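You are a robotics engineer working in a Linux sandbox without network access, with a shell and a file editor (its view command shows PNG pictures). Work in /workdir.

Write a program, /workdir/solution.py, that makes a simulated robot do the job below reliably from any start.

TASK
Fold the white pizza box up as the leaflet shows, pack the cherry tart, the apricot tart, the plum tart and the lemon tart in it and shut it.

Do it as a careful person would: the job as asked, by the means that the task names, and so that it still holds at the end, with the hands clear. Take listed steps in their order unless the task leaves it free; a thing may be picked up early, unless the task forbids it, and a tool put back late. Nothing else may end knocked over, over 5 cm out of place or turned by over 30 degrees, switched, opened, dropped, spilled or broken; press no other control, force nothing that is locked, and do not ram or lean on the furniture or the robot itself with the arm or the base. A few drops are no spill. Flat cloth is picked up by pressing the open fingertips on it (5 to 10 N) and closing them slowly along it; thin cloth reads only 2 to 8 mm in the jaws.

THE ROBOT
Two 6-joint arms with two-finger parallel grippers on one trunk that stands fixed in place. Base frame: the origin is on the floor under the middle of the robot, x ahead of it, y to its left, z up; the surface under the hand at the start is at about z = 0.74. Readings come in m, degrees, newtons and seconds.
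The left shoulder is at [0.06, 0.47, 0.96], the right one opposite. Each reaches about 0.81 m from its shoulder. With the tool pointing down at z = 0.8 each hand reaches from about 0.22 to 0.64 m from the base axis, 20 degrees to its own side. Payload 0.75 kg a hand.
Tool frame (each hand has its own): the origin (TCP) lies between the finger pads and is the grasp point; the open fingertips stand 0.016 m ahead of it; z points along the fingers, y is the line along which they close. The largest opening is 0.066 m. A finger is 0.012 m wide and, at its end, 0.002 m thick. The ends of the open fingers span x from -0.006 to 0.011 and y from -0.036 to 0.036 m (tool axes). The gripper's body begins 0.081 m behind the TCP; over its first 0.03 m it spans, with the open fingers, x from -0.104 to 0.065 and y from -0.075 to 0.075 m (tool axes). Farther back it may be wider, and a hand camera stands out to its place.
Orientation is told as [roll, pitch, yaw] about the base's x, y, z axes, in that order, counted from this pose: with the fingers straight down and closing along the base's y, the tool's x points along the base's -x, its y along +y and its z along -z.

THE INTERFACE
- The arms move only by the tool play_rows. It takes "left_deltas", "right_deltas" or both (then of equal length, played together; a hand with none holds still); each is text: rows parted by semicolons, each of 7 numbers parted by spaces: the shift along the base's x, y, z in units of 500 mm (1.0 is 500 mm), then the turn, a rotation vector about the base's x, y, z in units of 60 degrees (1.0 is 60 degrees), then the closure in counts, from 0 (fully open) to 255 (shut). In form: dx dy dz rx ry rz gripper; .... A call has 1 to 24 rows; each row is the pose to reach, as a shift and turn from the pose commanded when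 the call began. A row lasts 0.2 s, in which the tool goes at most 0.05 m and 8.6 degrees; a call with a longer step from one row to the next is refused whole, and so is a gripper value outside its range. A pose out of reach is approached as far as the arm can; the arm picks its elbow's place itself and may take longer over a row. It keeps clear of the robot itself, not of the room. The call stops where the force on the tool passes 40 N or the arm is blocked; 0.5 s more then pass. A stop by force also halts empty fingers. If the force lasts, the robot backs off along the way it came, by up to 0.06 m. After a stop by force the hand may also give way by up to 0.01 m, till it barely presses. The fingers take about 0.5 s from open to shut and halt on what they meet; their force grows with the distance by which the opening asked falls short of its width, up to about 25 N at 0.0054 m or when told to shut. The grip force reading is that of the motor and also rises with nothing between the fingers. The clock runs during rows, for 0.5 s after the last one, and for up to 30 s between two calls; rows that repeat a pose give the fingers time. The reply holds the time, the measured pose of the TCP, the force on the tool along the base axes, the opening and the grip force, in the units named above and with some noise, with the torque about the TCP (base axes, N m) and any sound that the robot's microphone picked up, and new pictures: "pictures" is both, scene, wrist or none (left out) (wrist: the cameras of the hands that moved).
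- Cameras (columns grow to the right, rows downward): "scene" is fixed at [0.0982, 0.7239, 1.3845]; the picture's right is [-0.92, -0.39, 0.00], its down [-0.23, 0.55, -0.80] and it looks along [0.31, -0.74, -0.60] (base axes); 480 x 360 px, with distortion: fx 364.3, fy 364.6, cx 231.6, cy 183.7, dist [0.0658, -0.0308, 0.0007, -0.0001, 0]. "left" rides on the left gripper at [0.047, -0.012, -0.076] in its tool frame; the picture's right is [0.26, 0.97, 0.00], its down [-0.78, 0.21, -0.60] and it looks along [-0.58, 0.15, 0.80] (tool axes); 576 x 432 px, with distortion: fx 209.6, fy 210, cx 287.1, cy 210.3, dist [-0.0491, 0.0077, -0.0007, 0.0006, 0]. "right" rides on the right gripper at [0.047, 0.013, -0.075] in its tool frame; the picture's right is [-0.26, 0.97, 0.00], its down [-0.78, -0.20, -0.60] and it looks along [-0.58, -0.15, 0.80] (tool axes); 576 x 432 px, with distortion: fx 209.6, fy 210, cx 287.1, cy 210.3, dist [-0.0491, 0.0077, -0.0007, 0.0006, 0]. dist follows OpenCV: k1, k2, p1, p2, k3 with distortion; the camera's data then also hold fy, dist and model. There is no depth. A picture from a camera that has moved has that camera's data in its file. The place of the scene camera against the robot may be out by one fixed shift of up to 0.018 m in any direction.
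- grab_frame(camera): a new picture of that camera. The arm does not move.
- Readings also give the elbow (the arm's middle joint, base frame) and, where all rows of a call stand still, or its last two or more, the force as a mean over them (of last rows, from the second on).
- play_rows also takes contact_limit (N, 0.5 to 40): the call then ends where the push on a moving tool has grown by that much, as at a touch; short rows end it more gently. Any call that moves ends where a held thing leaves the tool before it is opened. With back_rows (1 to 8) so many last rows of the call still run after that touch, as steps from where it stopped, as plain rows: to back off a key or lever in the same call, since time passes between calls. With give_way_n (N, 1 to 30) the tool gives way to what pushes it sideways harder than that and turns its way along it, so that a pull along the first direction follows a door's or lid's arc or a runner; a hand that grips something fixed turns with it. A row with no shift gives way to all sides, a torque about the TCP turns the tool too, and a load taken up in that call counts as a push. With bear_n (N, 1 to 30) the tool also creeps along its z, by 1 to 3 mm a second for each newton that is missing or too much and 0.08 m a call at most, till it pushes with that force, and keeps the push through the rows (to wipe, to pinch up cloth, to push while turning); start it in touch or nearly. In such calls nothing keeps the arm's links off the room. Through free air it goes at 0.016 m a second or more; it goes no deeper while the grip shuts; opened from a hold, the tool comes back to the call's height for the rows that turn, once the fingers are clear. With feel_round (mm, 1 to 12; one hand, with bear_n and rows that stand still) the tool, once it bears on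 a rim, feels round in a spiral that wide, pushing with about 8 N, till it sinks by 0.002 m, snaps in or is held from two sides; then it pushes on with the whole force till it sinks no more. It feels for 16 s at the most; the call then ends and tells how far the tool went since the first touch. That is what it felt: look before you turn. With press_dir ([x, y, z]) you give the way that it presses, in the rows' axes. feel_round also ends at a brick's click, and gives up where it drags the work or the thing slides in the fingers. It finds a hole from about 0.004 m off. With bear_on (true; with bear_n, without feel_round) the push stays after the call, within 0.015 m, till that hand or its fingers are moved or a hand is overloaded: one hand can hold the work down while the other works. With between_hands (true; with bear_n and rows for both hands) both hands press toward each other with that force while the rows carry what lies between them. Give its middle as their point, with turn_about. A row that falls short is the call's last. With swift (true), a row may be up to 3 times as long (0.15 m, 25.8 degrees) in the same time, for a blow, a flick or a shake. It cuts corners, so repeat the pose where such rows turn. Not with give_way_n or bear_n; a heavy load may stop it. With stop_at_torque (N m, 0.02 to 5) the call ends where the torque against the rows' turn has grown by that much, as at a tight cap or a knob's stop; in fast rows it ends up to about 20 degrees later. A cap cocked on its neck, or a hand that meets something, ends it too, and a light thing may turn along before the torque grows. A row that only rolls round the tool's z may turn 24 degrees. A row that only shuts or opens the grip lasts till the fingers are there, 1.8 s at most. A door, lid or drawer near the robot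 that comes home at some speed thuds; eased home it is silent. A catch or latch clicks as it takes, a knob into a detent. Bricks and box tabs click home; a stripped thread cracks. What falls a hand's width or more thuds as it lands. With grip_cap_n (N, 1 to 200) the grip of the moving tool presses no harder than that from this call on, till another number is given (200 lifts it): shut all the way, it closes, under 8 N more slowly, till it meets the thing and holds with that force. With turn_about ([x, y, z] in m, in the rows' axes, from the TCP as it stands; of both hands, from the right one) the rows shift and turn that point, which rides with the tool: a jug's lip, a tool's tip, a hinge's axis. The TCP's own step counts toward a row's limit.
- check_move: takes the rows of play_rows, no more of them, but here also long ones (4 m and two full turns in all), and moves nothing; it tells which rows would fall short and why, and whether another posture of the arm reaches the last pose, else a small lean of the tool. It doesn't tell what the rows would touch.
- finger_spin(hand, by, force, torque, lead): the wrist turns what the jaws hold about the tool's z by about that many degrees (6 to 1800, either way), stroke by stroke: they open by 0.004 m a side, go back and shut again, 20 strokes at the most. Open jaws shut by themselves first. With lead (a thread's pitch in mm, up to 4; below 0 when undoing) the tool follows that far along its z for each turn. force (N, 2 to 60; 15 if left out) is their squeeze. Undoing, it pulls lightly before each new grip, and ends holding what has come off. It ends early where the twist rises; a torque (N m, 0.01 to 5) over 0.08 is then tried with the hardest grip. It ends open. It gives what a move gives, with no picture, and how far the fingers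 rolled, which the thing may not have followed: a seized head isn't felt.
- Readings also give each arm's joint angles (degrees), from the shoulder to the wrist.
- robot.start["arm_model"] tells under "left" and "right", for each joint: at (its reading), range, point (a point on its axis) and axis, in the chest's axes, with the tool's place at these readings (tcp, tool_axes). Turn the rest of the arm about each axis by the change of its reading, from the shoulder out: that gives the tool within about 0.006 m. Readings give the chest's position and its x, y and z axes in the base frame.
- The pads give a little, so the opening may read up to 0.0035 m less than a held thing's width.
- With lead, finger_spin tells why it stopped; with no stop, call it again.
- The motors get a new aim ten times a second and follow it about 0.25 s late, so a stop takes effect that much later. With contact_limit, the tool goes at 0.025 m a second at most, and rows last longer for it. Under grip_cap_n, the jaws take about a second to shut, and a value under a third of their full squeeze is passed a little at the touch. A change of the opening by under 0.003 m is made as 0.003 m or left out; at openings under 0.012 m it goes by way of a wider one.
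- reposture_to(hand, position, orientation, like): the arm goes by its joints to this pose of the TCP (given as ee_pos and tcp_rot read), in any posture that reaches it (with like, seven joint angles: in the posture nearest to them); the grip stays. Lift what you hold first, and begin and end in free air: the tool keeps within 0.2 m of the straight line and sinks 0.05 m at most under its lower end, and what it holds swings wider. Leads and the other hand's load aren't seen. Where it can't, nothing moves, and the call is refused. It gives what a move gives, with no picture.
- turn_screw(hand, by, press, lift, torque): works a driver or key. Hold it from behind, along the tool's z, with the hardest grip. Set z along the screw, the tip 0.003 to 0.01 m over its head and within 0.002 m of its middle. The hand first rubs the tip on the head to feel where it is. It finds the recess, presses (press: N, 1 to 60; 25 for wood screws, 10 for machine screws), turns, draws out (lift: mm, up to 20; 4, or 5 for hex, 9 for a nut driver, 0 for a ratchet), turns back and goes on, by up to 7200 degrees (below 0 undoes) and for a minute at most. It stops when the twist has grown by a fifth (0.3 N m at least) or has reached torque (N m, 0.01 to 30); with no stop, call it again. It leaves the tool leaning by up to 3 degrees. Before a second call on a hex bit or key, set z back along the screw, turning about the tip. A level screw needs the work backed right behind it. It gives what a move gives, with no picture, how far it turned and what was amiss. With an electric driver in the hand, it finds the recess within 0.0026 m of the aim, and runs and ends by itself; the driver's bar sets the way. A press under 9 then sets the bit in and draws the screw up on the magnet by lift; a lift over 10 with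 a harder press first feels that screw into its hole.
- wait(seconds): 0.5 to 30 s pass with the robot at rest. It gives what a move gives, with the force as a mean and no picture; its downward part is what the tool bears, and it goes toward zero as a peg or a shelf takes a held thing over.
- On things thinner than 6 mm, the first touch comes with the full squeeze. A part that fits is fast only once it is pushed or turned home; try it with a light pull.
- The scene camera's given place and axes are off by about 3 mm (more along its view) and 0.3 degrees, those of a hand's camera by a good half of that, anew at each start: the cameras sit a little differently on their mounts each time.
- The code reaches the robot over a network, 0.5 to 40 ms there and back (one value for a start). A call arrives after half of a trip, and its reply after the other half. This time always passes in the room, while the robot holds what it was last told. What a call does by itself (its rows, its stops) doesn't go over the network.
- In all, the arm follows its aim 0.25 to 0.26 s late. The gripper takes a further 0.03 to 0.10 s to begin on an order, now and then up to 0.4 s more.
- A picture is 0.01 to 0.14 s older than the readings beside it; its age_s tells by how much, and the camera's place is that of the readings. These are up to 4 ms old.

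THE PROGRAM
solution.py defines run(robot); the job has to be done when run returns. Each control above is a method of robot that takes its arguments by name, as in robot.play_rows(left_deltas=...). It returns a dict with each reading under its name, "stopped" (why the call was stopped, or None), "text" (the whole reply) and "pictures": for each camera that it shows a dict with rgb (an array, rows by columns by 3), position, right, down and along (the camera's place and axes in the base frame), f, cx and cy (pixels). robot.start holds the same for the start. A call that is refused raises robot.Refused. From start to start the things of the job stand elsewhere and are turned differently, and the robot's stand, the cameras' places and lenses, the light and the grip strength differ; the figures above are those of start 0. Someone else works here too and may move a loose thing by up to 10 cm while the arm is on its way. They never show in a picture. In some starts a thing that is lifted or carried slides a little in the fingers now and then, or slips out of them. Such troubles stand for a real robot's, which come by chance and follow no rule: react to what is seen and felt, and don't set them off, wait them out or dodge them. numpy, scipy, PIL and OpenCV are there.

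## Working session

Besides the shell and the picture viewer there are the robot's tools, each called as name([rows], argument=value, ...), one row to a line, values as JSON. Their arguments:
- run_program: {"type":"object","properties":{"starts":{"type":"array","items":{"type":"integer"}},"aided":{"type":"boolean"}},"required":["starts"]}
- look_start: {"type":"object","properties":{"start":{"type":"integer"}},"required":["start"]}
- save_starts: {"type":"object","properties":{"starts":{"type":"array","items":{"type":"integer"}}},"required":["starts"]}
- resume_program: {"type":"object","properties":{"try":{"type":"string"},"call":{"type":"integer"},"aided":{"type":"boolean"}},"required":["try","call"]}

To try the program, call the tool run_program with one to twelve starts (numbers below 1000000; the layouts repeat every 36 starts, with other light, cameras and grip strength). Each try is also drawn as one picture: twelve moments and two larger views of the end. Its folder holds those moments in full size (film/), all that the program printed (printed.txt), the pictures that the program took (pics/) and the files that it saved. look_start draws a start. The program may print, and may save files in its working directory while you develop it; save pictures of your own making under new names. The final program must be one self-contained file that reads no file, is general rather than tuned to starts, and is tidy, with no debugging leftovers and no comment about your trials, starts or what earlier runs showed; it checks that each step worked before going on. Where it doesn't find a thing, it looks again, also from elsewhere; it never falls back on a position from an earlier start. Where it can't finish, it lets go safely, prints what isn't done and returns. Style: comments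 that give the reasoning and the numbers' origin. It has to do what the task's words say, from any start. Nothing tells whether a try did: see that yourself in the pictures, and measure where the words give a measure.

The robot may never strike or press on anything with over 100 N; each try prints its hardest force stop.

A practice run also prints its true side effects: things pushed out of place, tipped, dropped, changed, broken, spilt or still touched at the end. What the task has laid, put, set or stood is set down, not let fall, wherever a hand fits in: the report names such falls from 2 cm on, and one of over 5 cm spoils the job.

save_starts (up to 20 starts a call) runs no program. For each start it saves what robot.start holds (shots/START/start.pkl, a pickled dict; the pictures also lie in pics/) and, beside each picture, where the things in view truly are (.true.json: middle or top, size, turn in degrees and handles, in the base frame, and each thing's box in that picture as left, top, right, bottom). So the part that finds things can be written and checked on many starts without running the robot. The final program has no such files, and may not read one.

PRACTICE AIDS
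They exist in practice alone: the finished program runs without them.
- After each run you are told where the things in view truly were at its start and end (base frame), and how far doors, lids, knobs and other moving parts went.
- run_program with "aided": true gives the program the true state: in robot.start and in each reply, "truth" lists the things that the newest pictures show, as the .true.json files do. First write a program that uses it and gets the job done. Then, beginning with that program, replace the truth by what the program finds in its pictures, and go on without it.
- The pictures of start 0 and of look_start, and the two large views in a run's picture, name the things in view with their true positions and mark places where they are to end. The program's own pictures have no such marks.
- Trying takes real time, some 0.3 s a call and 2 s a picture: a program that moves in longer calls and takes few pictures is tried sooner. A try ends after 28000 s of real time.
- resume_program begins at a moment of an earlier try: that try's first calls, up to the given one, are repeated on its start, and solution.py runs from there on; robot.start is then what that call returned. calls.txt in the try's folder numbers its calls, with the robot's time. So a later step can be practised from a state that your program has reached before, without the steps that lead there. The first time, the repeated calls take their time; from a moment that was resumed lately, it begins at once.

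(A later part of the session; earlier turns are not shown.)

```bash
cd /workdir && ls src && wc -l src/*.py && cat mk.sh o.sh
```

```text
a_arm.py
b_box.py
c_see.py
d_move.py
d_work.py
e1.py
e10.py
e11.py
e12.py
e13.py
e14.py
e15.py
e16.py
e17.py
e18.py
e19.py
e2.py
e20.py
e21.py
e22.py
e23.py
e24.py
e25.py
e26.py
e27.py
e28.py
e29.py
e3.py
e30.py
e31.py
e32.py
e33.py
e34.py
e35.py
e36.py
e37.py
e38.py
e39.py
e4.py
e40.py
e41.py
e42.py
e43.py
e44.py
e45.py
e46.py
e47.py
e48.py
e49.py
e5.py
e50.py
e51.py
e52.py
e53.py
e54.py
e55.py
e56.py
e57.py
e58.py
e59.py
e6.py
e7.py
e8.py
e9.py
lib0.py
x_common.py
z_dbg.py
   146 src/a_arm.py
   123 src/b_box.py
   291 src/c_see.py
   122 src/d_move.py
    38 src/d_work.py
    24 src/e1.py
    12 src/e10.py
    20 src/e11.py
    16 src/e12.py
    23 src/e13.py
    16 src/e14.py
    18 src/e15.py
    31 src/e16.py
    20 src/e17.py
    11 src/e18.py
    12 src/e19.py
    22 src/e2.py
    14 src/e20.py
    31 src/e21.py
    29 src/e22.py
    19 src/e23.py
    14 src/e24.py
    12 src/e25.py
    17 src/e26.py
    16 src/e27.py
    13 src/e28.py
    19 src/e29.py
    14 src/e3.py
    16 src/e30.py
    22 src/e31.py
    22 src/e32.py
    15 src/e33.py
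    16 src/e34.py
    31 src/e35.py
    43 src/e36.py
    19 src/e37.py
    16 src/e38.py
    17 src/e39.py
    17 src/e4.py
    23 src/e40.py
    17 src/e41.py
    18 src/e42.py
    10 src/e43.py
     9 src/e44.py
    28 src/e45.py
    13 src/e46.py
    29 src/e47.py
    15 src/e48.py
     8 src/e49.py
    15 src/e5.py
    14 src/e50.py
    10 src/e51.py
    25 src/e52.py
    26 src/e53.py
    25 src/e54.py
    12 src/e55.py
     8 src/e56.py
    51 src/e57.py
    27 src/e58.py
    29 src/e59.py
    15 src/e6.py
    17 src/e7.py
    21 src/e8.py
    16 src/e9.py
    59 src/lib0.py
   176 src/x_common.py
    64 src/z_dbg.py
  2157 total
#!/bin/bash
cd /workdir; cat src/[a-d]_*.py src/z_dbg.py src/x_common.py "$@" > solution.py && python3 -m py_compile solution.py
#!/bin/bash
# prints the newest run's output; $1 = regex of angle names to hide
cd /workdir; d=$(ls -d runs/*|tail -1); echo $d; cat $d/out.txt | sed -E "s/ \??(${1:-zzz})=[-0-9.]+//g" | grep -v '^ *[~^]*$'
```

```bash
cd /workdir && cat src/a_arm.py src/b_box.py
```

```text
import numpy as np
import cv2
from scipy.ndimage import gaussian_filter1d, map_coordinates
from scipy.spatial.transform import Rotation

MM = 0.001
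DEG = np.pi / 180
UP = np.array([0.0, 0.0, 1.0])
HANDS = ("left", "right")
TABLE = 0.74                            # height of the work surface
DOWNWARD = np.diag([-1.0, 1.0, -1.0])   # tool axes at roll = pitch = yaw = 0
JOINTS = [0, 1, 3, 4, 5, 6]             # the third of the seven readings is a dummy


def unit(v):
    return np.asarray(v, float) / np.linalg.norm(v)


def skew(v):
    return np.array([[0, -v[2], v[1]], [v[2], 0, -v[0]], [-v[1], v[0], 0]])


def turn(v):
    """Rotation matrix of a rotation vector."""
    angle = np.sqrt(v[0] ** 2 + v[1] ** 2 + v[2] ** 2)
    k = skew(v) / max(angle, 1e-12)
    return np.eye(3) + np.sin(angle) * k + (1 - np.cos(angle)) * k @ k


def turn_of(R):
    return Rotation.from_matrix(R).as_rotvec()


def tool_axes(reading):
    return Rotation.from_euler("xyz", reading, degrees=True).as_matrix() @ DOWNWARD


class Chain:
    """Kinematics of one arm; joint angles are in radians."""

    def __init__(self, model, chest):
        self.axis = [unit(model["axis"][j]) for j in JOINTS]
        self.point = [np.add(model["point"][j], chest) for j in JOINTS]
        self.zero = np.radians(model["at"])[JOINTS]
        self.limits = np.radians(model["range"])[JOINTS]
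        self.tcp = np.add(model["tcp"], chest)
        self.tool = Rotation.from_matrix(np.transpose(model["tool_axes"])).as_matrix()

    def forward(self, q):
        """TCP, tool axes, and each joint's axis and place."""
        R, t, axes, points = np.eye(3), np.zeros(3), [], []
        for axis, point, angle in zip(self.axis, self.point, q - self.zero):
            axes.append(R @ axis)
            points.append(R @ point + t)
            R = R @ turn(axis * angle)
            t = points[-1] - R @ point
        return R @ self.tcp + t, R @ self.tool, np.array(axes), np.array(points)

    def inverse(self, p, R, q):
        """Joint angles near q for a pose, and by how much they miss it (m)."""
        q = np.array(q, float)
        for _ in range(40):
            p1, R1, axes, points = self.forward(q)
            error = np.r_[p - p1, 0.2 * turn_of(R @ R1.T)]
            if np.abs(error).max() < 2e-6:
                break
            J = np.vstack([np.cross(axes, p1 - points).T, 0.2 * axes.T])
            step = np.linalg.solve(J.T @ J + 1e-6 * np.eye(6), J.T @ error)
            q = np.clip(q + step / max(1.0, np.abs(step).max() / 0.3), *self.limits.T)
        return q, np.linalg.norm(error)


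TIP = np.array([4.5, 0.0, 16.0]) * MM   # middle of the fingertips in the tool frame
FULL_WIDTH = 0.066
SOFTNESS = np.array([0.3, 0.27, 0.16, 0.7, 0.5, 1.0]) * DEG     # of the joints, per N m; measured

# What is learnt about each arm from the pictures, with the spread expected beforehand:
# joint zero errors, shift and turn of its foot, shift and turn of its camera on the hand,
# and flex of the joints under the hand's weight (per metre of lever).
ZERO, FOOT_SHIFT, FOOT_TURN = slice(0, 6), slice(6, 9), slice(9, 12)
EYE_SHIFT, EYE_TURN, FLEX = slice(12, 15), slice(15, 18), slice(18, 24)
ARM_SPREAD = np.r_[np.array([1, 1, 1, 2.5, 2, 3.5]) * DEG, [5 * MM] * 3, [0.5 * DEG] * 3,
                   [1.8 * MM] * 3, [0.2 * DEG] * 3, np.array([0.01, 2, 2, 8, 5, 0.01]) * DEG]


def levers(p, R, axes, points):
    """Lever of the hand's weight (0.12 m behind the TCP) about each joint."""
    return np.einsum("ij,ij->i", np.cross(p - 0.12 * R[:, 2] - points, -UP), axes)


class Arm:
    """One arm: its readings, and the map between them and the true pose of the hand."""

    def __init__(self, name, start, errors):
        self.name = name
        self.chain = Chain(start["arm_model"][name], start["chest position"])
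        self.errors = errors            # view into the estimator's state
        self.read(start)
        self.goal = self.q.copy()       # joint angles last aimed at
        self.sent = self.chain.forward(self.q)[:2]      # pose last commanded
        self.way = np.zeros(6)          # direction in which each joint last turned
        self.trim = np.zeros((2, 6))    # learnt extra lead per direction and joint
        self.opening = self.width       # opening last asked for
        self.push = np.zeros(3)         # force last asked of the fingertips

    def read(self, reply):
        self.reading = np.array(reply[self.name + "_ee_pos"]), tool_axes(reply[self.name + "_tcp_rot"])
        near = np.radians(reply[self.name + "_joint angles"])[JOINTS]
        self.q = self.chain.inverse(*self.reading, near)[0]
        self.width = reply[self.name + "_width"]

    def true_pose(self, q, slack=0.0):
        """Like Chain.forward, with the learnt errors applied."""
        e, foot = self.errors, self.chain.point[0]
        p, R, axes, points = self.chain.forward(q + e[ZERO] + slack + e[FLEX] * levers(*self.chain.forward(q)))
        T = turn(e[FOOT_TURN])
        shift = foot + e[FOOT_SHIFT]
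        return T @ (p - foot) + shift, T @ R, axes @ T.T, (points - foot) @ T.T + shift

    def tip_pose(self, q=None):
        p, R = self.true_pose(self.q if q is None else q)[:2]
        return p + R @ TIP, R

    def joints_for(self, tip, R, near):
        """Readings at which the fingertips truly are at this pose, and the miss (m)."""
        e, foot = self.errors, self.chain.point[0]
        T = turn(e[FOOT_TURN]).T
        q, miss = self.chain.inverse(T @ (tip - R @ TIP - foot - e[FOOT_SHIFT]) + foot, T @ R, near + e[ZERO])
        return q - e[ZERO] - e[FLEX] * levers(*self.chain.forward(q - e[ZERO])), miss

    def lead(self, q, way):
        """How far the command must lie beyond q for the joints to arrive at q.

        A soft joint sags under the hand's weight and trails by its friction, which at the
        shoulder grows with the load. The figures are measured, in degrees.
        """
        lever = levers(*self.chain.forward(q))
        sag = np.array([0, 3.05, 1.1, 6, 2, 0]) * lever
        friction = np.array([0.18, 0.5 + 1.4 * abs(lever[1]), 0.45, 0.2, 0.2, 0.2])
        trim = self.trim.mean(0) + way * (self.trim[1] - self.trim[0]) / 2
        return (way * friction - sag) * DEG + trim

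    def give(self, q, push):
        """How far the joints give way when the fingertips push with this force."""
        p, R, axes, points = self.chain.forward(q)
        return SOFTNESS * (np.cross(axes, p + R @ TIP - points) @ push)


# ---------------------------------------------------------------------------------------------
# The box. Its frame lies in the middle of the floor, half way through the card, with y toward
# the lid. All figures are millimetres measured on the flat blank; "+" and "-" name the two
# halves along x.

CARD = 2.8 * MM
SIDES = (-1, 1)


def strip(half, y0, y1):
    return [(-half, y0), (half, y0), (half, y1), (-half, y1)]


def make_panels():
    """name -> (parent, point on the hinge, hinge axis, convex outline)."""
    panels = {
        "floor": (None, (0, 0), (1, 0), strip(91.5, -96.6, 96.6)),
        "front": ("floor", (0, -96.6), (-1, 0), strip(91.5, -144.6, -96.6)),
        "top": ("front", (0, -144.6), (-1, 0), strip(88.5, -151.4, -144.6)),
        "inner": ("top", (0, -151.4), (-1, 0), [(-87, -199), (87, -199), (88.4, -151.4), (-88.4, -151.4)]),
        "back": ("floor", (0, 96.6), (1, 0), strip(91.5, 96.6, 144.6)),
        "lid": ("back", (0, 144.6), (1, 0), strip(86.9, 144.6, 327.4)),
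        "flap": ("lid", (0, 327.4), (1, 0), [(-82, 327.4), (82, 327.4), (72, 367), (-72, 367)]),
    }
    for s in SIDES:
        def mirrored(points):
            return [(s * x, y) for x, y in points][::s]
        side = named("side", s)
        panels[side] = ("floor", (s * 91.5, 0), (0, -s), mirrored(
            [(91.5, -93.2), (139.5, -93.2), (139.5, 93.2), (91.5, 93.2)]))
        panels[named("front ear", s)] = (side, (0, -93.2), (-1, 0), mirrored(
            [(94, -154), (129.5, -154), (137.8, -132), (137.8, -93.2), (94, -93.2)]))
        panels[named("back ear", s)] = (side, (0, 93.2), (1, 0), mirrored(
            [(94, 93.2), (138, 93.2), (138, 127), (128.6, 147.2), (94, 147.2)]))
        panels[named("wing", s)] = ("lid", (s * 86.9, 0), (0, -s), mirrored(
            [(86.9, 149), (99, 153), (112, 166.5), (127, 193.5), (127, 304.3), (86.9, 321)]))
    return {name: (parent, np.r_[point, 0] * MM, np.r_[axis, 0.0], np.array(outline) * MM)
            for name, (parent, point, axis, outline) in panels.items()}


def named(part, s):
    return part + ("+" if s > 0 else "-")


PANELS = make_panels()
NAMES = list(PANELS)


def lineage(name):
    return [] if name == "floor" else lineage(PANELS[name][0]) + [name]


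def panel_frames(R, origin, angles):
    """name -> (R, t) that carries a point of the flat blank to its place; angles by NAMES."""
    frames = {"floor": (R, origin)}
    for name, angle in zip(NAMES[1:], angles[1:]):
        parent, point, axis, _ = PANELS[name]
        Rp, tp = frames[parent]
        Rc = Rp @ turn(axis * angle)
        frames[name] = Rc, tp + Rp @ point - Rc @ point
    return frames


def outline_edges(outline):
    """Start, direction, outward normal and length of each edge of an anticlockwise outline."""
    step = np.roll(outline, -1, 0) - outline
    length = np.linalg.norm(step, axis=1)
    along = step / length[:, None]
    return outline, along, along[:, ::-1] * [1, -1], length


EDGES = {name: outline_edges(PANELS[name][3]) for name in NAMES}


def on_hinge(name, point):
    _, origin, axis, _ = PANELS[name]
    return name != "floor" and abs(np.cross(axis, np.r_[point, 0] - origin)[2]) < 0.1 * MM


def make_marks():
    """Points along the lines that show in a picture: (panel, point, outward normal, kind)."""
    marks = []
    for k, name in enumerate(NAMES[1:], 1):
        children = [c for c in NAMES if PANELS[c][0] == name]
        for start, along, out, length in zip(*EDGES[name]):
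            middle = start + along * length / 2
            if length < 15 * MM or any(on_hinge(c, middle) for c in children):
                continue
            kind = HINGE if on_hinge(name, middle) else CUT
            for t in np.linspace(4 * MM, length - 4 * MM, max(2, int(length / (5.5 * MM)))):
                point = start + along * t
                if name == "inner" and out[1] < -0.9:       # two tabs stand out by 3 mm
                    if min(abs(abs(point[0]) - x * MM) for x in (33.5, 67.5)) < 3 * MM:
                        continue
                    point = point + out * 3 * MM * (33.5 * MM < abs(point[0]) < 67.5 * MM)
                marks.append((k, *point, 0, *out, 0, kind))
    for x in np.arange(38, 66, 4.5):                        # the two slots in the floor
        marks += [(0, s * x * MM, -89.8 * MM, 0, 0, 1, 0, SLOT) for s in SIDES]
    marks = np.array(marks)
    return marks[:, 0].astype(int), marks[:, 1:4], marks[:, 4:7], marks[:, 7].astype(int)


CUT, HINGE, SLOT = range(3)
MARK_PANEL, MARK_POINT, MARK_OUT, MARK_KIND = make_marks()
MOVED_BY = np.array([[hinge in lineage(name) for hinge in NAMES] for name in NAMES])


def first_hit(frames, eye, points):
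    """Panel that the ray from eye through each point meets first (-1: none), and how far off."""
    rays = points - eye
    rays = rays / np.linalg.norm(rays, axis=1)[:, None]
    which, reach = np.full(len(rays), -1), np.full(len(rays), np.inf)
    for k, name in enumerate(NAMES):
        R, t = frames[name]
        origin, local = R.T @ (eye - t), rays @ R
        far = -origin[2] / np.where(np.abs(local[:, 2]) < 1e-6, 1e-6, local[:, 2])
        start, _, out, _ = EDGES[name]
        outside = ((origin[:2] + far[:, None] * local[:, :2]) @ out.T - (start * out).sum(1)).max(1)
        hit = (far > 0) & (far < reach) & (outside < 0)
        which[hit], reach[hit] = k, far[hit]
    return which, reach
```

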